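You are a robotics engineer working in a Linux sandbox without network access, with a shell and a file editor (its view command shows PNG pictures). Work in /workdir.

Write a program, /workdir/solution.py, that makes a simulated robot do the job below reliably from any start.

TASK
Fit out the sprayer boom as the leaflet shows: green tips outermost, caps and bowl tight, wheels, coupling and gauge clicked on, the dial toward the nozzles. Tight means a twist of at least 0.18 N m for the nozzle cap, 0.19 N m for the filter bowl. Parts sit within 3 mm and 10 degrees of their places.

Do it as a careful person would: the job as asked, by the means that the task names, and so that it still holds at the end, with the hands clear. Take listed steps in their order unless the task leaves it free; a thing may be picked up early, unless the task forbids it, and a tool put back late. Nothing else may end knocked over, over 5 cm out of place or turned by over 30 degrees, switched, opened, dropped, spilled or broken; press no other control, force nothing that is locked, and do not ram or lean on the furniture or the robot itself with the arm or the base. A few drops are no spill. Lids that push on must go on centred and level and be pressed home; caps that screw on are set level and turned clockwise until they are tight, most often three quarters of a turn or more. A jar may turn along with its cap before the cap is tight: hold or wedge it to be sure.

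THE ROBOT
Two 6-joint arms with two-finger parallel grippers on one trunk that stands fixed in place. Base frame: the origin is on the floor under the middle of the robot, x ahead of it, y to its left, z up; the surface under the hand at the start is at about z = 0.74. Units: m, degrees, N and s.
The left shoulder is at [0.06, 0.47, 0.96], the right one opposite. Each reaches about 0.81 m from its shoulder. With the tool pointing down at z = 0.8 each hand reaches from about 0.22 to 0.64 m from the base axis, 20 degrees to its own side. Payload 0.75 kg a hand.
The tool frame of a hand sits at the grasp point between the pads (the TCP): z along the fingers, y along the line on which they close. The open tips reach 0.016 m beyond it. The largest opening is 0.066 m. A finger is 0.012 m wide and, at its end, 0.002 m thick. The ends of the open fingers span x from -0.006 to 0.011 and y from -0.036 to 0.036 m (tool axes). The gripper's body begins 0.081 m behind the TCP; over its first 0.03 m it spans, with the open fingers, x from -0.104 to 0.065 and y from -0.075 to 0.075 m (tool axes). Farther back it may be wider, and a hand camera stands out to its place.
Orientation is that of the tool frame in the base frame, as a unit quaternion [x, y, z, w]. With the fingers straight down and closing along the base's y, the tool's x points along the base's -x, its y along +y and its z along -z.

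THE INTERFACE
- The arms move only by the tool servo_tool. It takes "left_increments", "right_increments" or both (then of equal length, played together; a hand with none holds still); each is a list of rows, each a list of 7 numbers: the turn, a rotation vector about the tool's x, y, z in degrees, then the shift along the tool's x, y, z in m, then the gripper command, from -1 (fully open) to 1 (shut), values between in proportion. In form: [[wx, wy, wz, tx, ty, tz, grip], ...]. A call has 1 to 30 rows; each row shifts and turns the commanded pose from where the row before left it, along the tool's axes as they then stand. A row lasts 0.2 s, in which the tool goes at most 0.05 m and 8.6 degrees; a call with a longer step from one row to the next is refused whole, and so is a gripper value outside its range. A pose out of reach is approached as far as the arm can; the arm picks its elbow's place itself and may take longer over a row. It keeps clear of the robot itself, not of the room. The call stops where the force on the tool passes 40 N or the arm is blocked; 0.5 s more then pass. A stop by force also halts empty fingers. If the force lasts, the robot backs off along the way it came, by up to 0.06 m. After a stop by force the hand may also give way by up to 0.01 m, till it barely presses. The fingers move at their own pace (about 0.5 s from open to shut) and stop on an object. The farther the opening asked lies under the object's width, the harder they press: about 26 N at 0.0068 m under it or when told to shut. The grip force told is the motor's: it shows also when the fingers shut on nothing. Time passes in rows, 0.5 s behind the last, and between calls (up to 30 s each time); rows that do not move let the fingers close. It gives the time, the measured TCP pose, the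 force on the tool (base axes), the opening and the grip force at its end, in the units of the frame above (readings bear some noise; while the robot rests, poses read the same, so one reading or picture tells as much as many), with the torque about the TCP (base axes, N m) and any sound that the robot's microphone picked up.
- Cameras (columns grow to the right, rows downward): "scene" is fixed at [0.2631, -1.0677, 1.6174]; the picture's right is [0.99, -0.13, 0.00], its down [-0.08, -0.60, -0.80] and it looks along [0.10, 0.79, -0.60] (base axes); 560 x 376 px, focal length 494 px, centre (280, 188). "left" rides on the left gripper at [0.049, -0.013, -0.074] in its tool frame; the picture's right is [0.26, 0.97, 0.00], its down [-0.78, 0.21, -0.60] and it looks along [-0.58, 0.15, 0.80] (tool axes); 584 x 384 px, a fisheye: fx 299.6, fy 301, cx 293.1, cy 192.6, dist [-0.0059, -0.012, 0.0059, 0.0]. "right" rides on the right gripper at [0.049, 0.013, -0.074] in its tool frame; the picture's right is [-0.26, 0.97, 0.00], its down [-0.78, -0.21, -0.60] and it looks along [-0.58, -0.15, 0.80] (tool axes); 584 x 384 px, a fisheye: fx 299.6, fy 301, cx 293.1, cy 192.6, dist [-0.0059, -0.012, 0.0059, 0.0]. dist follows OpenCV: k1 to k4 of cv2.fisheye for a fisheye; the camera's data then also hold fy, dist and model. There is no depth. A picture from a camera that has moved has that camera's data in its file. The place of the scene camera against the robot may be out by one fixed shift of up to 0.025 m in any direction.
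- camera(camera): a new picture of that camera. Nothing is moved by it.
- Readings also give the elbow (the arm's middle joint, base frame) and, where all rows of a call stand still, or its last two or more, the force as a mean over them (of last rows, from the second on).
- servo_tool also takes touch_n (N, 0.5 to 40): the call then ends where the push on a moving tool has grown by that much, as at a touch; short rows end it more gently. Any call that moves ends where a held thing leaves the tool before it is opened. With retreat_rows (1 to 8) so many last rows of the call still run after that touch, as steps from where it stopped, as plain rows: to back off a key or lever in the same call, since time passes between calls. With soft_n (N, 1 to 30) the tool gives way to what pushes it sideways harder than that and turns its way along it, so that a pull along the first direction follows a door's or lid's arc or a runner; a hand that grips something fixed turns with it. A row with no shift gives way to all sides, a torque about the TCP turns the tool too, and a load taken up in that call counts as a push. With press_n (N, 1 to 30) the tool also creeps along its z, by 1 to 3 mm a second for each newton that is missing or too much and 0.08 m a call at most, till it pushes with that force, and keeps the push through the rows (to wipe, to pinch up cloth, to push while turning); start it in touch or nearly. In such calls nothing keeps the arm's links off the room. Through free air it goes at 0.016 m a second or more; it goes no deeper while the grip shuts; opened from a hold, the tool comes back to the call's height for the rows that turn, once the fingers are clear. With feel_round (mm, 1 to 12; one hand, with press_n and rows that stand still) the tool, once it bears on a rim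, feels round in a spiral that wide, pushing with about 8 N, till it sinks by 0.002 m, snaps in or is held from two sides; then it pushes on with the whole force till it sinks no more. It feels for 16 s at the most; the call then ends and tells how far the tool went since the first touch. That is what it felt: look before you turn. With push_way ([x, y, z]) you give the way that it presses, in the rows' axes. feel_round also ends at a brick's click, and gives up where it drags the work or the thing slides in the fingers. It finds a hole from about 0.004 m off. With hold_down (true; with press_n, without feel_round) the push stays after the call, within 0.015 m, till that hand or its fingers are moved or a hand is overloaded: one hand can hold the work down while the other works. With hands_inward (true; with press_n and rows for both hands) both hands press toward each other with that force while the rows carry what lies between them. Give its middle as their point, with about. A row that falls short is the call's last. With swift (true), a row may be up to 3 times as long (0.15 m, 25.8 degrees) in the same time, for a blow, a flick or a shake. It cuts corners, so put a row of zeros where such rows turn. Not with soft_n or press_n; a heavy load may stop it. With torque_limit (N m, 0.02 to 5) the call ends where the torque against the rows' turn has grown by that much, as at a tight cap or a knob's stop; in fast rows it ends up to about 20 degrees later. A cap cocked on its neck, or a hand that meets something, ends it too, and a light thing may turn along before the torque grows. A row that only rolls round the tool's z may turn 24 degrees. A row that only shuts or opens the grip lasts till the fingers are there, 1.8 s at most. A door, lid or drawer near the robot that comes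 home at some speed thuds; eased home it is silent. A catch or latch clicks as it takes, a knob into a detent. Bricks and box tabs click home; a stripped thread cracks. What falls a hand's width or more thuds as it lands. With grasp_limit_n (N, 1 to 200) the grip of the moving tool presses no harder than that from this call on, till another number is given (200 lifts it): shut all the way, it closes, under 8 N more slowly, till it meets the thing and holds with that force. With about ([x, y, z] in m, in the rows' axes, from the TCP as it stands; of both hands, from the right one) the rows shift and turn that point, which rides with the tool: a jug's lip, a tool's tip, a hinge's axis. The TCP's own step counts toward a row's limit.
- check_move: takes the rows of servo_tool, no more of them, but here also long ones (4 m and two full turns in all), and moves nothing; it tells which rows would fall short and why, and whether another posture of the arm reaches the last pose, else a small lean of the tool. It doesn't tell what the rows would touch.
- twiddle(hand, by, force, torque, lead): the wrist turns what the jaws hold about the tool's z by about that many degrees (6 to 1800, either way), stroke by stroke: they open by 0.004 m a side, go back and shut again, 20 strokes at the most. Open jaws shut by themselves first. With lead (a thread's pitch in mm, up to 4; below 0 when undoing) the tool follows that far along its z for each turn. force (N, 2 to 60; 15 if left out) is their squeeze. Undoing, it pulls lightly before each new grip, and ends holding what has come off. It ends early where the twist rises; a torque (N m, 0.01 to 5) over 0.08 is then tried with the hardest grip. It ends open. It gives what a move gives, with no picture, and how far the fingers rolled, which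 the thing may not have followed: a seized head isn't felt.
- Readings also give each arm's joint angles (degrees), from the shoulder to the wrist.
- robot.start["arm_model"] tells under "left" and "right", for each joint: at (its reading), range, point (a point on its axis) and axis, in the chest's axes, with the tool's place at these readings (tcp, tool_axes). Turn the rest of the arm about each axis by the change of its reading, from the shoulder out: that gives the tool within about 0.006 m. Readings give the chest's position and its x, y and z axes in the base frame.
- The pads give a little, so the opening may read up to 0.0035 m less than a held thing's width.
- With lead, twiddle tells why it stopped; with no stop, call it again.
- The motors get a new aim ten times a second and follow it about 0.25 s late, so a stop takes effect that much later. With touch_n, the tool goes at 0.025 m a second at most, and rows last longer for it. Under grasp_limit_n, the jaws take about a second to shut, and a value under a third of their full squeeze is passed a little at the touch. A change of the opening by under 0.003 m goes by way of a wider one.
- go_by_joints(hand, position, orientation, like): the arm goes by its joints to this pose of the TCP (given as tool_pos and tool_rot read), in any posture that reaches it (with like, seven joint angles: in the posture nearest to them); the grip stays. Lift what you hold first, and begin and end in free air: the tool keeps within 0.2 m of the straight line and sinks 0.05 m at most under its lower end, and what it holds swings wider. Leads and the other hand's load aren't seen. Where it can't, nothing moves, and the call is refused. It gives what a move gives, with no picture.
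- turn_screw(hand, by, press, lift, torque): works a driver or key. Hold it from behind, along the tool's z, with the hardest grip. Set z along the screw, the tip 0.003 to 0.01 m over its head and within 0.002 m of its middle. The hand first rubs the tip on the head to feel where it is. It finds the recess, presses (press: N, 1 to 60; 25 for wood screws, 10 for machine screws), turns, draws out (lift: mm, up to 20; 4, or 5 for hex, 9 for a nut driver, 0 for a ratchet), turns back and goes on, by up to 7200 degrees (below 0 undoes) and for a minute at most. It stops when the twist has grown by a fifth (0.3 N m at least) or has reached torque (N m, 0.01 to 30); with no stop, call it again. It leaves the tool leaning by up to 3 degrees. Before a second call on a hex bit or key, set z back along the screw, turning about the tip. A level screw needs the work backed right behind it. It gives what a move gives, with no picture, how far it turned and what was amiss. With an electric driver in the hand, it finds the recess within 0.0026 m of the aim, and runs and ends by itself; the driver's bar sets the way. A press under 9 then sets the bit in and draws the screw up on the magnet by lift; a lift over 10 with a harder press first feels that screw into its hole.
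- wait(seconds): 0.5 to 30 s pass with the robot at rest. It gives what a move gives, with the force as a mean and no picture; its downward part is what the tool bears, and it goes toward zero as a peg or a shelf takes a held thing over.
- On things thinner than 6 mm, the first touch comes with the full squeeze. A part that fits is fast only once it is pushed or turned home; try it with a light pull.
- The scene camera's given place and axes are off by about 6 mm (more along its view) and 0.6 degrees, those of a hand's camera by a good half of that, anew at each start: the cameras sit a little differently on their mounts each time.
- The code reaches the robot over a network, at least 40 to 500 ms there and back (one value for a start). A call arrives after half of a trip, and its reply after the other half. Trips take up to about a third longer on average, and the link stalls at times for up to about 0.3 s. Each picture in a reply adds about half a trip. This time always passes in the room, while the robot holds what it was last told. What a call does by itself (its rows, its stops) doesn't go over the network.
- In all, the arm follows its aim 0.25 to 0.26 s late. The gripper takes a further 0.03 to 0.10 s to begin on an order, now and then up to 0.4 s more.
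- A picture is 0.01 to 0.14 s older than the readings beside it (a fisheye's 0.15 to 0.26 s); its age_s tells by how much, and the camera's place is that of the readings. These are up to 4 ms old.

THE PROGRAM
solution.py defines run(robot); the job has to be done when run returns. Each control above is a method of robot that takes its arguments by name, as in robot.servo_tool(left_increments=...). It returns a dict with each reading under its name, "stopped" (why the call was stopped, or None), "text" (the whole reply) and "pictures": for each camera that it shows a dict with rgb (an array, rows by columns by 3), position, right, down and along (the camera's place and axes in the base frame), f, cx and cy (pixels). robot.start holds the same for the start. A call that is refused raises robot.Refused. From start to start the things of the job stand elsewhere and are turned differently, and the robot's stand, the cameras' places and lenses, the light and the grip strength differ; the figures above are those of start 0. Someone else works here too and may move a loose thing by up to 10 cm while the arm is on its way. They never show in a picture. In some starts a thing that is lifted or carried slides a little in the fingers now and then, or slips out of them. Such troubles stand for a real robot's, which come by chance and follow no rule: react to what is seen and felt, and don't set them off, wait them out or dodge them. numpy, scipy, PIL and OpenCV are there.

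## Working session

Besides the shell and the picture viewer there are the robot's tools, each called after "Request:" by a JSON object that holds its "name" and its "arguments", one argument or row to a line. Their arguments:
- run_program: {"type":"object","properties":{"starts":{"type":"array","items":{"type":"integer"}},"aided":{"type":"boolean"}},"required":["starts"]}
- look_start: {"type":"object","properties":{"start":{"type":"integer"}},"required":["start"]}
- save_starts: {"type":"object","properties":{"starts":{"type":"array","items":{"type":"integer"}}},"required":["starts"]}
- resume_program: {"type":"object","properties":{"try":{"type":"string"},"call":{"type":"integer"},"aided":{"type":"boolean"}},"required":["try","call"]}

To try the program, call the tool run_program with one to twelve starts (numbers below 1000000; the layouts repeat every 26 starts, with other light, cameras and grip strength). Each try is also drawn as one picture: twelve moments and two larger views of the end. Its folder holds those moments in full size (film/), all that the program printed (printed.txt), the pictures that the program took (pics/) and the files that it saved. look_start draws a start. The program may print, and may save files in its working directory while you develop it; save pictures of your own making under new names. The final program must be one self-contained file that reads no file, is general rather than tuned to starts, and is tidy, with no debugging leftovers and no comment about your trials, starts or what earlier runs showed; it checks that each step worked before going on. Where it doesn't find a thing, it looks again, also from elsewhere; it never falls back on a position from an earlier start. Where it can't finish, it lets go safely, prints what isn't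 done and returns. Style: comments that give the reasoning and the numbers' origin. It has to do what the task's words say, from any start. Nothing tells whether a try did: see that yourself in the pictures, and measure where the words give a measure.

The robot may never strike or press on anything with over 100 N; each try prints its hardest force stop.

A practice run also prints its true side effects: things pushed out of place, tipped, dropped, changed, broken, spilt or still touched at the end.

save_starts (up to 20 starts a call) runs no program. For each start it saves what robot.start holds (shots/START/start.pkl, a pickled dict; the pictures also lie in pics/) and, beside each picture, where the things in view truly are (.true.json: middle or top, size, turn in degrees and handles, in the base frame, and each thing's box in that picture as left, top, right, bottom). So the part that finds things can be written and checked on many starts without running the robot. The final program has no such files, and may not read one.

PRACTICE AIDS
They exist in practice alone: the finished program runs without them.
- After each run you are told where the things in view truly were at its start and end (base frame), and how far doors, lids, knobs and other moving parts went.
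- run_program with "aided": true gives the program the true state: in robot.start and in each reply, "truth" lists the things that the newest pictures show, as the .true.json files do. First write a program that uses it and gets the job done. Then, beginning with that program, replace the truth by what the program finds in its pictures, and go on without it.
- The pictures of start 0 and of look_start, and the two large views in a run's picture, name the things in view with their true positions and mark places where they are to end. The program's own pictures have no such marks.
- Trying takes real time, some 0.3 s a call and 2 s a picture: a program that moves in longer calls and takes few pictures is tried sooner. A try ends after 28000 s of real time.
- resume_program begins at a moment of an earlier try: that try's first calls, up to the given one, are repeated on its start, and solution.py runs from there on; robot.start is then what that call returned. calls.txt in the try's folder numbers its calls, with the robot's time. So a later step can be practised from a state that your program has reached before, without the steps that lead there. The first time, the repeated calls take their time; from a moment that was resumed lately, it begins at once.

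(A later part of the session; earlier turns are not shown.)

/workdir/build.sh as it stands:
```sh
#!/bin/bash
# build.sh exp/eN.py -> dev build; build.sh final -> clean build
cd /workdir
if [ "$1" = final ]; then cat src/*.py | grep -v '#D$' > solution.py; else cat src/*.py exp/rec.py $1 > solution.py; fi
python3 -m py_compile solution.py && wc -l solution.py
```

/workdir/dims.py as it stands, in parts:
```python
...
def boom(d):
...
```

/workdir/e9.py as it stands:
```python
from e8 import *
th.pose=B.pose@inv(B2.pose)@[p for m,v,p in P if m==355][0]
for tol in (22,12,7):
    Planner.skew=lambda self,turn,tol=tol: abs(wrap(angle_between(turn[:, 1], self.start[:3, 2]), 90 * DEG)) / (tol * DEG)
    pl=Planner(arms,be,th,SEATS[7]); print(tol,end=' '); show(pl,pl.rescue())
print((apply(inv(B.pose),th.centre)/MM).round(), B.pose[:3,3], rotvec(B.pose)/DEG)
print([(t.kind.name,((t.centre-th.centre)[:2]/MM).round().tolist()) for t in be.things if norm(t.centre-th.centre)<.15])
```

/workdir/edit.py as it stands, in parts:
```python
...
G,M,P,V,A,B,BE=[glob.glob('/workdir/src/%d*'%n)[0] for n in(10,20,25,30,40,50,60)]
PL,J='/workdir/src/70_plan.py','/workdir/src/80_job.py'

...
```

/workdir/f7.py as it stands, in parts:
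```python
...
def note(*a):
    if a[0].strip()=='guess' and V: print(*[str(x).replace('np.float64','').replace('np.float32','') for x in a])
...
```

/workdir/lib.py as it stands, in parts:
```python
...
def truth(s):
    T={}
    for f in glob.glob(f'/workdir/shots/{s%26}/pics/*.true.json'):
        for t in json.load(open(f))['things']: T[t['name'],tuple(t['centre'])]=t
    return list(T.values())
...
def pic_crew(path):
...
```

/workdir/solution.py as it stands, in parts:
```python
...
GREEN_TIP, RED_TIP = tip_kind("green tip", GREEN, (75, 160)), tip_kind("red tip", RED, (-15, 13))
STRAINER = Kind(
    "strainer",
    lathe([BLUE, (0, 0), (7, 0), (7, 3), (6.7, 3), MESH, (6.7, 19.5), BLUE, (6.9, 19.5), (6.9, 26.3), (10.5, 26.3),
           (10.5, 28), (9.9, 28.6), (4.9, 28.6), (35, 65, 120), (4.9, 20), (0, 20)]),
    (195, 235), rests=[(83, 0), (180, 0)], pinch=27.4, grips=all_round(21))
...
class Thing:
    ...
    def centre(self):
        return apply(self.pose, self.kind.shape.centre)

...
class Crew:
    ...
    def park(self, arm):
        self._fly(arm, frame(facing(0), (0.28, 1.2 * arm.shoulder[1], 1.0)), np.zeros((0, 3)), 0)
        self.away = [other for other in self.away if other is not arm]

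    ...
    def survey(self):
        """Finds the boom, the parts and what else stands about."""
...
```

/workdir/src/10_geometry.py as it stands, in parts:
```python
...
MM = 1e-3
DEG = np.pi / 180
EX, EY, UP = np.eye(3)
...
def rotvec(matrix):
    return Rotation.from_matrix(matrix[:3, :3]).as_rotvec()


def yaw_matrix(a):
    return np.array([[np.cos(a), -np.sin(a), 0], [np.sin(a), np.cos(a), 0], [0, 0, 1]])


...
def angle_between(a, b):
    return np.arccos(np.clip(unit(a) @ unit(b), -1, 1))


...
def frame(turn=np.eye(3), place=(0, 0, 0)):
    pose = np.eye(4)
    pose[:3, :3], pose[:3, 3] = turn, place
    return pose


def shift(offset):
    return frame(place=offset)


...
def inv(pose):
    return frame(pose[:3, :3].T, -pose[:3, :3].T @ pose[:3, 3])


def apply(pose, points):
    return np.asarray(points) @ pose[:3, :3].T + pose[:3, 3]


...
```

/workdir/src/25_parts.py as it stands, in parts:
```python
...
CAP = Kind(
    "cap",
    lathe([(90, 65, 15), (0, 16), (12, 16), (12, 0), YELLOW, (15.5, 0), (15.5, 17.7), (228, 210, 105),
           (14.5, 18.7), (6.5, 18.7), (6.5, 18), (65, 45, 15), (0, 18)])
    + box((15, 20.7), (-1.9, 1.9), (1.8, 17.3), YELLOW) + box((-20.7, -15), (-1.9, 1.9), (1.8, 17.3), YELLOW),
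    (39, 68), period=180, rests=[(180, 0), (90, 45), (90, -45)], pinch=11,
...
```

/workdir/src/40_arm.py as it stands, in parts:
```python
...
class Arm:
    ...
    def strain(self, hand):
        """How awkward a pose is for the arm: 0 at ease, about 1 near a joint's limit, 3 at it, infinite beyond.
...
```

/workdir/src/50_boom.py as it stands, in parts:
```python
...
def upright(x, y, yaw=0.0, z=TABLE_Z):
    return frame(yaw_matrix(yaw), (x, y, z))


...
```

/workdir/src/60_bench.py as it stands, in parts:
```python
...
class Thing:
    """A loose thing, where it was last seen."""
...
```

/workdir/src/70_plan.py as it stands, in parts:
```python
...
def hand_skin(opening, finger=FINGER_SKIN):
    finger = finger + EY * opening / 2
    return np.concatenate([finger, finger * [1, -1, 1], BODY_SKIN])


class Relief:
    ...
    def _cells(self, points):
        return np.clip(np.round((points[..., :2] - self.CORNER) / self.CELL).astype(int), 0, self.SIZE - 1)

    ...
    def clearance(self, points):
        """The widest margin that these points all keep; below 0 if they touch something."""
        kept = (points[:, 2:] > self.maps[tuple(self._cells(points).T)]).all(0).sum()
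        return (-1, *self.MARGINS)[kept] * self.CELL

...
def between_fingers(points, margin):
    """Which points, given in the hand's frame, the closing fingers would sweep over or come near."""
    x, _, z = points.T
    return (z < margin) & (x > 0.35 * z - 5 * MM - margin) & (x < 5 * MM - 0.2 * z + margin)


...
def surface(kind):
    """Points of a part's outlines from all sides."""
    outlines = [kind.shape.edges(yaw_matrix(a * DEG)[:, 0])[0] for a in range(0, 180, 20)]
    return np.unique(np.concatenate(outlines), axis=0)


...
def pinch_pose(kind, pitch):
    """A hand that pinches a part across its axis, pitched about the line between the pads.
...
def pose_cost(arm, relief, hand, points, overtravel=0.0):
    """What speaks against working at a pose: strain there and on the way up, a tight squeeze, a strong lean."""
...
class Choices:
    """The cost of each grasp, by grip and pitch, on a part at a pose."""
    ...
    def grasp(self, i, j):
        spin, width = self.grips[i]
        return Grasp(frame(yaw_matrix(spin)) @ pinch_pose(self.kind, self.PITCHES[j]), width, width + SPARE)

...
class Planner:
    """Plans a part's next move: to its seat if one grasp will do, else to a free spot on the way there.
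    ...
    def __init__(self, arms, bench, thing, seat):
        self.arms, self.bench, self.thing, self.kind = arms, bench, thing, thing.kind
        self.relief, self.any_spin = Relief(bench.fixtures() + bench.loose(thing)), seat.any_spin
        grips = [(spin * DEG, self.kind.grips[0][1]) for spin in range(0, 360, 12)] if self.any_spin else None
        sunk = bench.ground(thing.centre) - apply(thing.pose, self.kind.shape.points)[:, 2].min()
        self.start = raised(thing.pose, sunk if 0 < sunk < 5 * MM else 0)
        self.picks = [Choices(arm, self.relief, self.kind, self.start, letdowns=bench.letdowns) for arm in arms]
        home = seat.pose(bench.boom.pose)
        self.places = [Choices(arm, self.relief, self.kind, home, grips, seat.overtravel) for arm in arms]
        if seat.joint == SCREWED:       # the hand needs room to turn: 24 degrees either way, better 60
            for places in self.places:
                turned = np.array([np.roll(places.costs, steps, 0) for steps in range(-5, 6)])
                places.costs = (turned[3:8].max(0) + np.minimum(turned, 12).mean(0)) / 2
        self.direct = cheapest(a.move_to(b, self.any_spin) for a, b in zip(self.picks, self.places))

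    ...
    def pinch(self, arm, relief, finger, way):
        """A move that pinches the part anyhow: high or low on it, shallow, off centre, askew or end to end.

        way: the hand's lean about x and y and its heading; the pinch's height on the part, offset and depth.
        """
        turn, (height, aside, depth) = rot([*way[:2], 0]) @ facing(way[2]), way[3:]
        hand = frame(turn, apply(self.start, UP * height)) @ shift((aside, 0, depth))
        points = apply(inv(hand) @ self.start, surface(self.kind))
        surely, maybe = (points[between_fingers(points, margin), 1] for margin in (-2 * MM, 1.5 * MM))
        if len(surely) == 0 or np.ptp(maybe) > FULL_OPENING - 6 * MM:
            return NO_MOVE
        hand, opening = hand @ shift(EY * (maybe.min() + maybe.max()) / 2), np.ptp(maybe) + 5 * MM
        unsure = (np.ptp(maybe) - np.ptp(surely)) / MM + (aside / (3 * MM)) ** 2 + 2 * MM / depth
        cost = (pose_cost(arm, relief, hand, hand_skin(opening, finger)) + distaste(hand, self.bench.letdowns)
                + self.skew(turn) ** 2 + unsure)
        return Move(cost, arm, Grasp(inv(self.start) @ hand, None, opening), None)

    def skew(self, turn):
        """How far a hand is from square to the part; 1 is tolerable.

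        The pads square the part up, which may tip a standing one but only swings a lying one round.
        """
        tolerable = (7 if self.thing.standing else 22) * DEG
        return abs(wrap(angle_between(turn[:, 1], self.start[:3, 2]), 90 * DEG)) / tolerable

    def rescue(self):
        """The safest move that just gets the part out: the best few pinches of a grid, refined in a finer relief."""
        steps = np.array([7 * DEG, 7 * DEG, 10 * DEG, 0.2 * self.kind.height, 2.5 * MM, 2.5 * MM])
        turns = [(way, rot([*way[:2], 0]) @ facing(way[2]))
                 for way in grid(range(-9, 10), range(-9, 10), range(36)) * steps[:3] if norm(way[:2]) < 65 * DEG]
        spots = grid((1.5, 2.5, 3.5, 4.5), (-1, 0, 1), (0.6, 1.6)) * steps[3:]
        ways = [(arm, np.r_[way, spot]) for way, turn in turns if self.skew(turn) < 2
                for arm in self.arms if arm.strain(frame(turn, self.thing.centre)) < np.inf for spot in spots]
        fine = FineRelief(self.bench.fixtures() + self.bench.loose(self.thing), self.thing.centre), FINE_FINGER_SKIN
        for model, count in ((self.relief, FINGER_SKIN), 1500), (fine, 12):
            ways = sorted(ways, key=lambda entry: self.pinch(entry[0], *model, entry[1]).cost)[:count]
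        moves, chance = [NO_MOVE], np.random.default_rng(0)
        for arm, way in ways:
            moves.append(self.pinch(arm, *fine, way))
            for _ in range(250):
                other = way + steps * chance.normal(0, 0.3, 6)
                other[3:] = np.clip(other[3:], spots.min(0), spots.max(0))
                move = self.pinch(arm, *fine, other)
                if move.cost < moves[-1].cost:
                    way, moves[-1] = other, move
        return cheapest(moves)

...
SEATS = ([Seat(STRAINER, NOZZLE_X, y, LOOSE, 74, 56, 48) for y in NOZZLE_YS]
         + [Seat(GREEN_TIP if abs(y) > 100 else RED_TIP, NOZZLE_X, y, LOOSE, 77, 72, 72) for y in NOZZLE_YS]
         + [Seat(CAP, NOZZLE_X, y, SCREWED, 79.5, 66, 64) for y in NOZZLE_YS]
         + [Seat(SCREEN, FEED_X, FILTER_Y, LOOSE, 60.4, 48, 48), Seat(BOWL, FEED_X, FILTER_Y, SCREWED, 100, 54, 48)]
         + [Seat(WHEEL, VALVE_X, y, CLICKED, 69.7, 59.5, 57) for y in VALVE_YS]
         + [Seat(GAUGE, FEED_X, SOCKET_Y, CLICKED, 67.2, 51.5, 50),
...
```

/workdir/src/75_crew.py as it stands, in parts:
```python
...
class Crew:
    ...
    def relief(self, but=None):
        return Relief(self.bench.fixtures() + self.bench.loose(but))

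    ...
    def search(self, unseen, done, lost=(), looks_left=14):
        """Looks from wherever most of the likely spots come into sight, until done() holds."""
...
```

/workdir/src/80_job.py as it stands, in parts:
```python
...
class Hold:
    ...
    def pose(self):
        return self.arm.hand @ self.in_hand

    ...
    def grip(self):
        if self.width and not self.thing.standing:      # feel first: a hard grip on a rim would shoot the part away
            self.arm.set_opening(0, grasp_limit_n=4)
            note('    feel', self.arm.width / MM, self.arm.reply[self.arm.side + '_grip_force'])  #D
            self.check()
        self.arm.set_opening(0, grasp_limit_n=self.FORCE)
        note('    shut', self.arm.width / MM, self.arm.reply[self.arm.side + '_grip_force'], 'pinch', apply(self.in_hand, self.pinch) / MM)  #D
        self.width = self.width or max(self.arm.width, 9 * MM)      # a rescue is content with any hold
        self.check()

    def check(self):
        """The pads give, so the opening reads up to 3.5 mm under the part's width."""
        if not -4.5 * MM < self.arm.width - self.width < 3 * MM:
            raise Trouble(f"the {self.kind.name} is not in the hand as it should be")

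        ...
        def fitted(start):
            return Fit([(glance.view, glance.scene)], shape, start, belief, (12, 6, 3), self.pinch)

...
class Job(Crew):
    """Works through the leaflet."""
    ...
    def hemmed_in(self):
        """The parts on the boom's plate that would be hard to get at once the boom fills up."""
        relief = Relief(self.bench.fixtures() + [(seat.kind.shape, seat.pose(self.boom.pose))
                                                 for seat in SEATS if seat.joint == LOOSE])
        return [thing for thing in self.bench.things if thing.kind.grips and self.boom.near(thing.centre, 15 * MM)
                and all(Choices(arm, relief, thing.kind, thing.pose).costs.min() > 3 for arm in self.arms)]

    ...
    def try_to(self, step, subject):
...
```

```bash
cd /workdir && python3 - <<'E'
import glob,re
# outcome of each executed rescue pinch in the logged runs
for f in sorted(glob.glob('runs/*/note.txt')):
    L=open(f).read().split('\n'); last=None
    for i,l in enumerate(L):
        if ' pick ' in l: last=l if 'rescue' in l else None
        if last and re.search(r'\] +shut ',l):
            out=[]
            for m in L[i+1:i+25]:
                if ' pick ' in m or 'SEAT' in m: break
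                if 'TROUBLE' in m: out.append(m.split('TROUBLE')[1][:45])
            print(f[5:-9],re.sub(r'\s+',' ',last)[:100],'| shut',l.split('shut')[1].split()[0],out); last=None
E
```

```text
013_start15 [189] pick strainer [ 0.49 -0.1 0.76] right rescue 11.5 pitch 89 lean 10 open 18.97 | shut 12.2 []
013_start16 [202] pick red tip [ 0.47 -0. 0.76] left rescue 20.5 pitch 10 lean 10 open 17.61 | shut 10.9 []
013_start27 [224] pick red tip [0.41 0.13 0.75] left rescue 11.0 pitch 107 lean 16 open 25.0 | shut 18.6 []
013_start27 [320] pick green tip [ 0.5 -0.07 0.76] right rescue 13.8 pitch 29 lean 29 open 17.06 | shut 10.5 []
013_start30 [175] pick red tip [ 0.47 -0. 0.76] left rescue 16.8 pitch 10 lean 10 open 17.21 | shut 10.4 []
013_start30 [220] pick red tip [0.55 0.05 0.76] left rescue 19.5 pitch 29 lean 29 open 17.08 | shut 10.6 []
013_start31 [302] pick green tip [0.5 0.33 0.75] left rescue 11.6 pitch 117 lean 20 open 24.94 | shut 17.7 []
013_start38 [228] pick red tip [ 0.49 -0.01 0.76] right rescue 15.1 pitch 14 lean 14 open 17.47 | shut 10.5 []
013_start38 [286] pick green tip [0.59 0.01 0.75] left rescue 34.9 pitch 104 lean 38 open 28.61 | shut 20.2 []
013_start43 [752] pick coupling [0.57 0.05 0.76] right rescue 15.7 pitch 47 lean 47 open 19.64 | shut 10.5 []
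013_start6 [473] pick cap [ 0.61 -0.04 0.75] right rescue 12.8 pitch 41 lean 41 open 46.03 | shut 40.3 []
014_start20 [248] pick green tip [0.61 0.01 0.75] left rescue 9.0 pitch 47 lean 47 open 16.83 | shut 10.3 []
014_start29 [456] pick cap [0.62 0.01 0.75] left rescue 8.2 pitch 44 lean 44 open 36.0 | shut 30.1 []
015_start37 [49] pick green tip [0.47 0.05 0.76] left rescue 1.8 pitch 22 lean 22 open 16.82 | shut 10.2 []
015_start37 [194] pick strainer [ 0.46 -0.07 0.76] right rescue 12.4 pitch 74 lean 12 open 26.0 | shut 19.1 []
015_start39 [42] pick red tip [ 0.47 -0.01 0.76] right rescue 5.9 pitch 10 lean 9 open 17.49 | shut 10.5 [' the right arm was stopped on its way']
015_start42 [70] pick red tip [ 0.47 -0.01 0.76] right rescue 4.7 pitch 21 lean 21 open 16.71 | shut 10.1 []
015_start53 [40] pick green tip [ 0.5 -0.08 0.76] right rescue 2.2 pitch 28 lean 28 open 16.76 | shut 10.6 []
015_start56 [47] pick red tip [ 0.47 -0. 0.76] left rescue 4.8 pitch 10 lean 10 open 17.24 | shut 10.8 []
015_start56 [291] pick red tip [0.55 0.05 0.76] left rescue 10.8 pitch 24 lean 24 open 16.97 | shut 0.0 [' the red tip is not in the hand as it should ']
015_start56 [326] pick red tip [0.66 0.07 0.75] left rescue 17.2 pitch 124 lean 50 open 27.91 | shut 20.5 []
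015_start57 [225] pick green tip [0.49 0.33 0.75] left rescue 11.5 pitch 113 lean 15 open 25.12 | shut 18.1 []
015_start64 [38] pick red tip [ 0.49 -0.01 0.76] right rescue 5.0 pitch 11 lean 11 open 17.35 | shut 10.5 []
015_start64 [293] pick green tip [0.59 0.01 0.75] left rescue 16.3 pitch 119 lean 32 open 24.24 | shut 13.7 [' the left hand has met something', ' in tidy_up the left hand has met something', ' in tidy_up the left hand has met something', ' in tidy_up the left hand has met something']
015_start65 [68] pick red tip [ 0.47 -0.01 0.76] right rescue 6.1 pitch 9 lean 9 open 17.49 | shut 10.4 []
015_start69 [747] pick coupling [0.57 0.05 0.76] right rescue 9.4 pitch 47 lean 47 open 19.6 | shut 10.5 []
015_start70 [372] pick green tip [ 0.58 -0.04 0.75] right rescue 6.8 pitch 26 lean 26 open 16.8 | shut 10.2 []
015_start90 [48] pick red tip [ 0.49 -0.01 0.76] right rescue 5.0 pitch 11 lean 11 open 17.48 | shut 10.6 []
015_start90 [171] pick strainer [0.64 0.02 0.75] left rescue 10.0 pitch 52 lean 52 open 26.02 | shut 19.6 []
015_start90 [303] pick green tip [0.59 0.02 0.75] left rescue 16.2 pitch 119 lean 31 open 24.39 | shut 17.9 []
016_start105 [40] pick green tip [ 0.5 -0.08 0.76] right rescue 2.3 pitch 23 lean 23 open 16.79 | shut 10.6 []
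016_start105 [211] pick red tip [0.41 0.13 0.75] left rescue 11.0 pitch 103 lean 10 open 25.04 | shut 18.4 []
016_start109 [234] pick green tip [0.49 0.33 0.75] left rescue 11.7 pitch 126 lean 20 open 25.05 | shut 18.3 []
016_start116 [50] pick red tip [ 0.49 -0.01 0.76] right rescue 4.6 pitch 11 lean 11 open 17.32 | shut 10.7 []
016_start116 [176] pick strainer [0.64 0.02 0.75] left rescue 10.3 pitch 51 lean 51 open 26.04 | shut 19.7 [' the left hand has met something', ' in tidy_up the left hand has met something', ' in tidy_up the left hand has met something', ' in tidy_up the left hand has met something']
016_start116 [355] pick green tip [0.59 0.01 0.75] left rescue 16.4 pitch 118 lean 32 open 24.56 | shut 17.4 [' the left arm was stopped on its way']
016_start122 [355] pick green tip [ 0.58 -0.04 0.75] right rescue 6.9 pitch 26 lean 26 open 16.83 | shut 10.2 []
016_start53 [40] pick green tip [ 0.5 -0.08 0.76] right rescue 2.2 pitch 23 lean 23 open 16.81 | shut 10.6 []
016_start56 [43] pick red tip [0.47 0. 0.76] left rescue 4.8 pitch 10 lean 10 open 17.24 | shut 10.7 []
016_start56 [71] pick red tip [0.55 0.05 0.76] left rescue 6.0 pitch 25 lean 25 open 16.89 | shut 10.9 []
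016_start57 [262] pick green tip [0.49 0.33 0.75] left rescue 11.6 pitch 117 lean 17 open 25.02 | shut 18.1 []
016_start64 [41] pick red tip [ 0.49 -0.01 0.76] right rescue 5.0 pitch 15 lean 15 open 17.44 | shut 10.5 []
016_start64 [200] pick strainer [0.64 0.02 0.75] left rescue 10.7 pitch 53 lean 53 open 25.98 | shut 19.5 []
016_start64 [332] pick green tip [0.59 0.01 0.75] left rescue 16.5 pitch 118 lean 31 open 24.34 | shut 14.0 []
016_start70 [338] pick green tip [ 0.58 -0.04 0.75] right rescue 6.9 pitch 26 lean 26 open 16.8 | shut 10.5 []
016_start79 [40] pick green tip [ 0.5 -0.08 0.76] right rescue 2.0 pitch 25 lean 25 open 16.74 | shut 10.6 []
016_start79 [229] pick red tip [0.42 0.13 0.75] left rescue 10.8 pitch 107 lean 9 open 25.01 | shut 18.5 []
016_start83 [226] pick green tip [0.49 0.32 0.75] left rescue 11.6 pitch 119 lean 20 open 25.1 | shut 18.2 []
016_start96 [307] pick green tip [ 0.58 -0.04 0.75] right rescue 6.9 pitch 26 lean 26 open 16.8 | shut 10.4 []
017_start131 [48] pick green tip [ 0.5 -0.07 0.76] right rescue 2.2 pitch 26 lean 26 open 16.84 | shut 10.8 []
017_start131 [239] pick red tip [0.41 0.13 0.75] left rescue 11.0 pitch 105 lean 10 open 25.04 | shut 18.6 []
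017_start133 [464] pick cap [0.62 0.01 0.75] left rescue 8.5 pitch 45 lean 45 open 36.05 | shut 30.2 []
017_start134 [43] pick red tip [ 0.47 -0. 0.76] left rescue 5.0 pitch 12 lean 12 open 17.21 | shut 10.6 []
017_start134 [80] pick red tip [0.55 0.05 0.76] left rescue 7.0 pitch 25 lean 25 open 16.97 | shut 10.6 []
017_start135 [237] pick green tip [0.49 0.33 0.75] left rescue 11.5 pitch 112 lean 13 open 25.06 | shut 18.3 []
017_start136 [534] pick cap [ 0.61 -0.04 0.75] right rescue 7.8 pitch 41 lean 41 open 45.79 | shut 2.9 [' the cap is not in the hand as it should be']
017_start136 [583] pick cap [ 0.63 -0.02 0.75] right rescue 11.2 pitch 46 lean 46 open 35.97 | shut 29.3 []
017_start141 [43] pick green tip [0.47 0.05 0.76] left rescue 2.0 pitch 23 lean 23 open 16.74 | shut 10.5 []
018_start142 [62] pick red tip [ 0.49 -0.01 0.76] right rescue 4.7 pitch 13 lean 13 open 17.32 | shut 10.8 []
018_start142 [198] pick strainer [0.64 0.02 0.75] left rescue 10.0 pitch 51 lean 52 open 26.01 | shut 19.9 []
018_start142 [324] pick green tip [0.59 0.02 0.75] left rescue 15.8 pitch 119 lean 31 open 24.44 | shut 18.2 []
018_start143 [38] pick red tip [ 0.48 -0.01 0.76] right rescue 6.1 pitch 9 lean 9 open 17.66 | shut 10.6 []
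018_start146 [41] pick red tip [ 0.47 -0.03 0.76] right rescue 1.9 pitch 5 lean 5 open 16.79 | shut 10.4 []
018_start147 [797] pick coupling [0.57 0.05 0.76] right rescue 9.4 pitch 47 lean 46 open 19.65 | shut 10.3 []
018_start150 [217] pick green tip [0.62 0.01 0.75] left rescue 9.4 pitch 47 lean 48 open 16.92 | shut 10.6 []
020_start17 [913] pick coupling [0.57 0.05 0.76] right rescue 9.8 pitch 48 lean 48 open 19.61 | shut 10.3 []
024_start17632 [59] pick red tip [0.55 0.05 0.76] left rescue 6.5 pitch 27 lean 27 open 17.09 | shut 10.7 []
024_start17632 [78] pick red tip [ 0.47 -0. 0.76] left rescue 4.7 pitch 11 lean 11 open 17.3 | shut 10.7 []
024_start489169 [237] pick green tip [0.49 0.33 0.75] left rescue 11.3 pitch 125 lean 20 open 25.11 | shut 18.2 []
024_start53 [40] pick green tip [ 0.5 -0.08 0.76] right rescue 2.2 pitch 25 lean 25 open 16.81 | shut 10.6 []
024_start53 [243] pick red tip [0.41 0.13 0.75] left rescue 10.8 pitch 105 lean 10 open 25.04 | shut 18.5 []
024_start70 [306] pick green tip [ 0.58 -0.04 0.75] right rescue 6.8 pitch 26 lean 26 open 16.81 | shut 10.5 []
024_start763840 [34] pick red tip [ 0.49 -0.01 0.76] right rescue 4.6 pitch 11 lean 11 open 17.33 | shut 10.4 []
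024_start763840 [283] pick green tip [0.59 0.01 0.75] left rescue 17.2 pitch 119 lean 33 open 24.42 | shut 17.9 []
025_start157 [46] pick green tip [ 0.5 -0.08 0.76] right rescue 2.1 pitch 26 lean 26 open 16.78 | shut 10.5 []
025_start157 [264] pick red tip [0.41 0.14 0.75] left rescue 10.8 pitch 110 lean 6 open 25.02 | shut 18.4 []
025_start160 [51] pick red tip [0.55 0.05 0.76] left rescue 6.4 pitch 26 lean 27 open 16.93 | shut 10.6 []
025_start160 [81] pick red tip [ 0.47 -0. 0.76] left rescue 4.9 pitch 12 lean 12 open 17.28 | shut 10.6 []
025_start161 [264] pick green tip [0.5 0.33 0.75] left rescue 11.5 pitch 120 lean 16 open 25.11 | shut 18.2 []
025_start168 [38] pick red tip [ 0.49 -0.01 0.76] right rescue 5.1 pitch 11 lean 11 open 17.39 | shut 10.6 []
025_start168 [151] pick strainer [0.64 0.01 0.75] left rescue 10.5 pitch 51 lean 52 open 26.03 | shut 19.5 []
025_start168 [295] pick green tip [0.59 0.01 0.75] left rescue 16.0 pitch 117 lean 31 open 24.34 | shut 1.7 [' the green tip is not in the hand as it shoul']
025_start168 [327] pick green tip [0.59 0.01 0.75] left rescue 18.9 pitch 69 lean 39 open 26.91 | shut 20.5 []
025_start169 [38] pick red tip [ 0.47 -0.01 0.76] left rescue 5.3 pitch 25 lean 25 open 16.79 | shut 10.1 []
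025_start172 [71] pick red tip [ 0.47 -0. 0.76] left rescue 4.9 pitch 11 lean 11 open 17.3 | shut 10.7 []
025_start172 [888] pick valve wheel [ 0.61 -0.06 0.75] right rescue 7.7 pitch 43 lean 43 open 38.41 | shut 30.1 []
025_start173 [754] pick coupling [0.57 0.05 0.76] right rescue 9.7 pitch 48 lean 48 open 19.58 | shut 10.8 []
025_start186 [67] pick red tip [ 0.47 -0. 0.76] left rescue 4.6 pitch 13 lean 13 open 17.23 | shut 10.6 []
025_start186 [91] pick red tip [0.55 0.05 0.76] left rescue 6.1 pitch 26 lean 26 open 16.97 | shut 10.6 []
025_start187 [245] pick green tip [0.49 0.33 0.75] left rescue 11.4 pitch 120 lean 16 open 25.04 | shut 18.3 []
025_start194 [68] pick red tip [ 0.49 -0.01 0.76] right rescue 4.6 pitch 11 lean 11 open 17.41 | shut 10.6 []
025_start194 [311] pick green tip [0.59 0.02 0.75] left rescue 16.0 pitch 118 lean 31 open 24.38 | shut 10.9 []
026_start172 [71] pick red tip [ 0.47 -0. 0.76] left rescue 4.9 pitch 11 lean 11 open 17.3 | shut 10.7 []
026_start172 [888] pick valve wheel [ 0.61 -0.06 0.75] right rescue 7.7 pitch 43 lean 43 open 38.41 | shut 30.1 []
```

```bash
cd /workdir && export OMP_NUM_THREADS=1 && cat > g1.py <<'E'
exec(open('lib.py').read())
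rb,crew,gl,nxt=pic_crew('runs/030_start924280')
bench=crew.bench; print(crew.boom.pose[:3,3], rotvec(crew.boom.pose)/DEG)
for t in truth(6):
    if t['centre'][0]>.5 and abs(t['centre'][1])<.25: print(t['name'],t['centre'],t.get('turn_deg',t.get('turn')),t.get('size'))
print([k for k in truth(6)[0]])
for s in SEATS[:11]: bench.fitted[s]=Thing(s.kind,s.pose(crew.boom.pose))
cap=Thing(CAP,upright(0.611,-0.044,132*DEG)); bench.things=[cap]
print(cap.pose, apply(inv(crew.boom.pose),cap.centre))
P=Planner(crew.arms,bench,cap,SEATS[11])
for arm in crew.arms:
    ch=Choices(arm,P.relief,CAP,P.start,grips=[(a*DEG,41.4*MM) for a in (70,80,90,100,110,250,260,270,280,290)])
    for i,g in enumerate(ch.grips): print(arm.side,round(g[0]/DEG),ch.costs[i].min().round(1),round(ch.PITCHES[ch.costs[i].argmin()]/DEG))
arm=crew.arms[1]
for spin in (90,270):
  for p in range(-54,55,6):
    if pinch_pose(CAP,p*DEG) is None: continue
    h=P.start@frame(yaw_matrix(spin*DEG))@pinch_pose(CAP,p*DEG)
    if arm.strain(h)<np.inf: 
        pts=apply(h,hand_skin(49*MM)); m=P.relief.maps[(*P.relief._cells(pts).T,0)]-pts[:,2]
        print(spin,p,round(arm.strain(h),1),P.relief.clearance(pts)/MM, round(m.max()/MM,1),hand_skin(49*MM)[m.argmax()]/MM, apply(inv(crew.boom.pose),pts[m.argmax()])/MM)
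t=time.time(); m=P.rescue(); print(time.time()-t,m.cost,m.arm.side,m.grasp.opening,m.grasp.pose*[1,1,1,1000])
E
python3 g1.py
```

```text
[ 0.47 -0.08  0.74] [0.   0.   0.09]
nozzle strainer [0.577, -0.161, 0.754] None [0.021, 0.021, 0.029]
nozzle cap [0.689, 0.213, 0.749] None [0.042, 0.031, 0.019]
nozzle cap [0.611, -0.044, 0.749] None [0.042, 0.031, 0.019]
['name', 'centre', 'size', 'yaw', 'tilt', 'foot_top_z', 'box']
[[-0.67 -0.74  0.    0.61]
 [ 0.74 -0.67  0.   -0.04]
 [ 0.    0.    1.    0.74]
 [ 0.    0.    0.    1.  ]] [0.14 0.03 0.01]
left 70 inf -48
left 80 inf -48
left 90 inf -48
left 100 inf -48
left 110 inf -48
left 250 inf -48
left 260 inf -48
left 270 inf -48
left 280 inf -48
left 290 inf -48
right 70 inf -48
right 80 inf -48
right 90 inf -48
right 100 inf -48
right 110 inf -48
right 250 inf -48
right 260 inf -48
right 270 inf -48
right 280 inf -48
right 290 2.5 42
90 -42 3.0 -1.5 23.0 [-25.41 -52.31 -61.57] [62.11 35.62 36.41]
270 36 0.5 -1.5 23.1 [ 66.     8.33 -93.33] [ 55.37 -29.53  44.07]
270 42 0.2 -1.5 26.6 [  66.     22.92 -102.67] [ 38.84 -24.77  39.79]
270 48 2.7 -1.5 35.3 [ 66.     6.25 -84.  ] [ 58.53 -29.5   15.15]
12.976067781448364 2.8522845704632607 right 0.045776545869209755 [[  -0.24    0.96    0.18    0.97]
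 [   0.73    0.29   -0.61   -3.28]
 [  -0.64   -0.02   -0.77   10.65]
 [   0.      0.      0.   1000.  ]]
```

```bash
cd /workdir && export OMP_NUM_THREADS=1 && cat > g2.py <<'E'
import sys
exec(open('lib.py').read())
M=float(sys.argv[1])
src=open('src/70_plan.py').read().replace("for margin in (-2 * MM, 1.5 * MM))",f"for margin in (-{M} * MM, 1.5 * MM))")
exec(src)
rb,crew,gl,nxt=pic_crew('runs/030_start924280')
bench=crew.bench
for s in SEATS[:11]: bench.fitted[s]=Thing(s.kind,s.pose(crew.boom.pose))
rng=np.random.default_rng(1)
for x,y,a in ((0.611,-0.044,132),(0.609,-0.046,130),(0.612,-0.042,134),(0.60,-0.044,120)):
    cap=Thing(CAP,upright(x,y,a*DEG)); bench.things=[cap]
    P=Planner(crew.arms,bench,cap,SEATS[11]); m=P.rescue(); g=m.grasp.pose
    W=[]
    for d in rng.normal(0,2*MM,(300,3)):
        p=apply(shift(d)@inv(g),surface(CAP)); k=between_fingers(p,0); W.append(np.ptp(p[k,1]) if k.any() else 0)
    print(M,x,y,a,round(m.cost,1),m.arm.side,'open',round(m.grasp.opening/MM,1),'tip',g[:3,3]/MM,'off wings',round(angle_between(g[:3,1],EX)/DEG),'lean',round(angle_between(g[:3,2],-UP)/DEG),'miss',np.mean(np.array(W)<m.grasp.opening-7*MM).round(2),flush=True)
E
(python3 g2.py 2 & python3 g2.py 4; wait); grep -n -i -E "stop|force" runs/030_start764170/calls.txt | head; cat runs/030_start764170/printed.txt; cat exp/e9.py exp/rec.py
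```

```text
4.0 0.611 -0.044 132 3.5 right open 40.6 tip [-1.73 -1.8   7.55] off wings 23 lean 42 miss 0.0
2.0 0.611 -0.044 132 2.9 right open 45.8 tip [ 0.97 -3.28 10.65] off wings 17 lean 40 miss 0.07
4.0 0.609 -0.046 130 3.0 right open 40.0 tip [-1.2  -2.24 10.02] off wings 25 lean 42 miss 0.0
2.0 0.609 -0.046 130 3.0 right open 40.0 tip [-1.23 -2.12 11.69] off wings 26 lean 43 miss 0.0
4.0 0.612 -0.042 134 4.0 right open 40.3 tip [-1.55 -1.94 11.44] off wings 23 lean 47 miss 0.0
2.0 0.612 -0.042 134 2.8 right open 45.9 tip [ 0.74 -2.74 11.71] off wings 16 lean 39 miss 0.07
2.0 0.6 -0.044 120 2.5 right open 36.0 tip [ 1.48 -1.98 14.05] off wings 39 lean 39 miss 0.0
4.0 0.6 -0.044 120 2.5 right open 36.0 tip [ 1.68 -2.19 14.3 ] off wings 39 lean 41 miss 0.0
Setback: the valve wheel is not where it was thought to be.
Setback: the left arm was stopped on its way.
Setback: the right hand has met something.
The boom is fitted out.
import glob, os
from PIL import Image
FOLDER, UPTO = '/workdir/runs/025_start172', 1045
class Replay:
    def __init__(s,robot):
        s._r=robot; s.Refused=robot.Refused
        s.start,log=pickle.load(open(FOLDER+'/log.pkl','rb')); s.log=[e for e in log if e[0]!='x']; s.i=0
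        s.files=[f for f in sorted(glob.glob(FOLDER+'/pics/*.png'),key=lambda f:int(os.path.basename(f).split('_')[0])) if not os.path.basename(f).startswith('000_')]
    def __getattr__(s,n):
        def f(**k):
            if s.i>=UPTO: return getattr(s._r,n)(**k)
            name,args,reply=s.log[s.i]; s.i+=1
            assert name==n,(s.i,name,n)
            if str(args)!=str(k) and s.i%50==0: print('differs',s.i)
            reply=dict(reply); reply['pictures']={c:dict(p,rgb=np.array(Image.open(s.files.pop(0)).convert('RGB'))) for c,p in reply['pictures'].items()}
            if s.i==UPTO: GAUGE.rests+=[GAUGE.laid(pitch_matrix(67*DEG)@yaw_matrix(sp*DEG)) for sp in (90,-90)]
            return reply
        return f
recorded=run
def run(robot): recorded(Replay(robot))
import pickle, time, traceback
LOG=[]
np.set_printoptions(suppress=True,linewidth=220,precision=2)
OUT=open('note.txt','w')
def note(*a): print('[%d]'%sum(1 for x in LOG if x[0]!='x'),*[str(round(x,2) if isinstance(x,float) else x).replace('np.float64','').replace('np.float32','') for x in a],file=OUT,flush=True)
class Rec:
    def __init__(s,robot): s._r=robot; s.start=robot.start; s.Refused=robot.Refused
    def __getattr__(s,n):
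        def f(**k):
            r=getattr(s._r,n)(**k); c=dict(r)
            c['pictures']={c_:dict(p,rgb=cv2.imencode('.jpg',np.asarray(p['rgb']),[1,97,cv2.IMWRITE_JPEG_SAMPLING_FACTOR,cv2.IMWRITE_JPEG_SAMPLING_FACTOR_444])[1]) for c_,p in r.get('pictures',{}).items()}
            LOG.append((n,k,c))
            ex=[l for l in r['text'].split('\n') if not l.startswith(('left_','right_','chest','time_s','taken','stops so far','left joints allow','right joints allow'))]
            if ex: note('   !',' | '.join(ex)[:330])
            return r
        return f
main=run
def run(robot):
    t=time.time()
    try: main(Rec(robot))
    except Exception: note(traceback.format_exc()); print(traceback.format_exc()[-500:])
    finally:
        note('real',round(time.time()-t),'cpu',round(time.process_time())); pickle.dump((robot.start,LOG),open('log.pkl','wb'))
def keep(view,thing): LOG.append(('x',view.pose,[(thing.kind.name,thing.pose)],view.angles))
def true(p):
    T=[e for e in LOG if e[0]=='camera'][-1][2].get('truth')
    if not T: return ''
    t=min(T,key=lambda t:norm(t['centre']-p))
    return 'TRUE %s z%s tilt %d yaw %d'%(np.round((t['centre']-p)/MM,1),np.round((np.array(t['foot_top_z'])-TABLE_Z)/MM),t['tilt'],t['yaw']) if norm(t['centre']-p)<.03 else 'TRUE none'
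```

```bash
cd /workdir && export OMP_NUM_THREADS=1 && cat > g3.py <<'E'
import sys
exec(open('lib.py').read())
M=int(sys.argv[1])
src=open('src/70_plan.py').read()
a="        cost = (pose_cost(arm, relief, hand, hand_skin(opening, finger))"
if M==0: src=src.replace(a,"        if self.kind is CAP:\n            unsure += 3 * max(0.0, np.ptp(maybe) - CAP.grips[0][1]) / MM\n"+a)
else:
    src=src.replace("for margin in (-2 * MM, 1.5 * MM))","for margin in (-4 * MM, 1.5 * MM))").replace("2.5 * MM, 2.5 * MM])","2.5 * MM, 9 * MM])").replace("2 * MM / depth","20 * MM / depth")
exec(src)
rb,crew,gl,nxt=pic_crew('runs/030_start924280')
bench=crew.bench
for s in SEATS[:11]: bench.fitted[s]=Thing(s.kind,s.pose(crew.boom.pose))
rng=np.random.default_rng(1)
for x,y,a in ((0.611,-0.044,132),(0.609,-0.046,130),(0.612,-0.042,134),(0.612,-0.042,145)):
    cap=Thing(CAP,upright(x,y,a*DEG)); bench.things=[cap]
    P=Planner(crew.arms,bench,cap,SEATS[11]); m=P.rescue(); g=m.grasp.pose
    W=[]
    for d in rng.normal(0,2*MM,(300,3)):
        p=apply(shift(d)@inv(g),surface(CAP)); k=between_fingers(p,0); W.append(np.ptp(p[k,1]) if k.any() else 0)
    h=P.start@g
    print(M,x,y,a,round(m.cost,1),m.arm.side,'open',round(m.grasp.opening/MM,1),'tip',g[:3,3]/MM,'off wings',round(angle_between(g[:3,1],EX)/DEG),'lean',round(angle_between(g[:3,2],-UP)/DEG),'skew',round(P.skew(h[:3,:3])*7),'clear',P.relief.clearance(apply(h,hand_skin(m.grasp.opening)))/MM,'strain',round(m.arm.strain(h),1),'miss',np.mean(np.array(W)<m.grasp.opening-7*MM).round(2),flush=True)
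E
(python3 g3.py 0 & python3 g3.py 1; wait)
```

```text
1 0.611 -0.044 132 4.3 right open 45.7 tip [ 2.26 -7.23  7.34] off wings 17 lean 41 skew 0 clear 6.0 strain 1.0 miss 0.0
0 0.611 -0.044 132 4.6 right open 36.1 tip [-1.33 -1.8  16.36] off wings 144 lean 39 skew 4 clear -1.5 strain 0.8 miss 0.01
1 0.609 -0.046 130 4.0 right open 45.7 tip [ 2.75 -8.1   5.98] off wings 20 lean 41 skew 2 clear 6.0 strain 0.5 miss 0.0
0 0.609 -0.046 130 4.5 right open 36.1 tip [-1.23 -1.68 16.1 ] off wings 143 lean 38 skew 4 clear -1.5 strain 0.9 miss 0.03
1 0.612 -0.042 134 4.4 right open 46.1 tip [ 1.77 -6.89  9.2 ] off wings 14 lean 44 skew 0 clear 6.0 strain 0.5 miss 0.0
0 0.612 -0.042 134 4.5 right open 36.1 tip [-1.29 -1.74 16.02] off wings 142 lean 39 skew 5 clear -1.5 strain 0.9 miss 0.02
1 0.612 -0.042 145 4.3 right open 46.6 tip [ 0.46 -8.12  9.13] off wings 3 lean 44 skew 0 clear 4.5 strain 0.5 miss 0.0
0 0.612 -0.042 145 3.3 right open 36.0 tip [-1.97 -2.43 14.99] off wings 139 lean 39 skew 2 clear -1.5 strain 0.6 miss 0.01
```

```bash
cd /workdir && export OMP_NUM_THREADS=1 && cat > ed31.py <<'E'
def sub(f,a,b):
    s=open(f).read(); assert s.count(a)==1,(f,a,s.count(a)); open(f,'w').write(s.replace(a,b))
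PL,J='src/70_plan.py','src/80_job.py'
sub(PL,"""        grips = [(spin * DEG, self.kind.grips[0][1]) for spin""","""        # A pad that misses one of a cap's wings rolls it out of the grip, so a rescue takes a bigger bite of a cap.
        self.bite = 3 if self.kind is CAP else 1
        grips = [(spin * DEG, self.kind.grips[0][1]) for spin""")
sub(PL,"for margin in (-2 * MM, 1.5 * MM))","for margin in (-(1 + self.bite) * MM, 1.5 * MM))")
sub(PL,"+ 2 * MM / depth","+ self.bite ** 2 * 2 * MM / depth")
sub(PL,"2.5 * MM, 2.5 * MM])","2.5 * MM, self.bite * 2.5 * MM])")
sub(J,"""        if self.width and not self.thing.standing:      # feel first: a hard grip on a rim would shoot the part away
""","""        if not (self.width and self.thing.standing):    # feel first: a hard grip on a rim would shoot the part away
""")
sub(J,"""_grip_force'])  #D
            self.check()
""","""_grip_force'])  #D
            if self.width:
                self.check()
""")
E
python3 ed31.py && cat > exp/e11.py <<'E'
def main(robot):
    job=Job(robot); job.survey()
    for _ in range(5):
        for thing in job.hemmed_in()[:1]: job.try_to(job.lay_aside,thing)
    def hard():
        out=[]
        for t in job.bench.things:
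            if t.kind in (CAP,GREEN_TIP,RED_TIP,STRAINER) and t.centre[0]>.56 and abs(t.centre[1])<.1: out.append(t)
        return out
    for _ in range(4):
        for t in hard()[:1]: job.try_to(job.lay_aside,t)
    for t in [t for t in job.bench.things if t.kind in (GREEN_TIP,RED_TIP) and not t.standing][:1]:
        job.try_to(job.lay_aside,t)
    for arm in job.away: job.park(arm)
E
./build.sh exp/e11.py
```

```text
2438 solution.py
```

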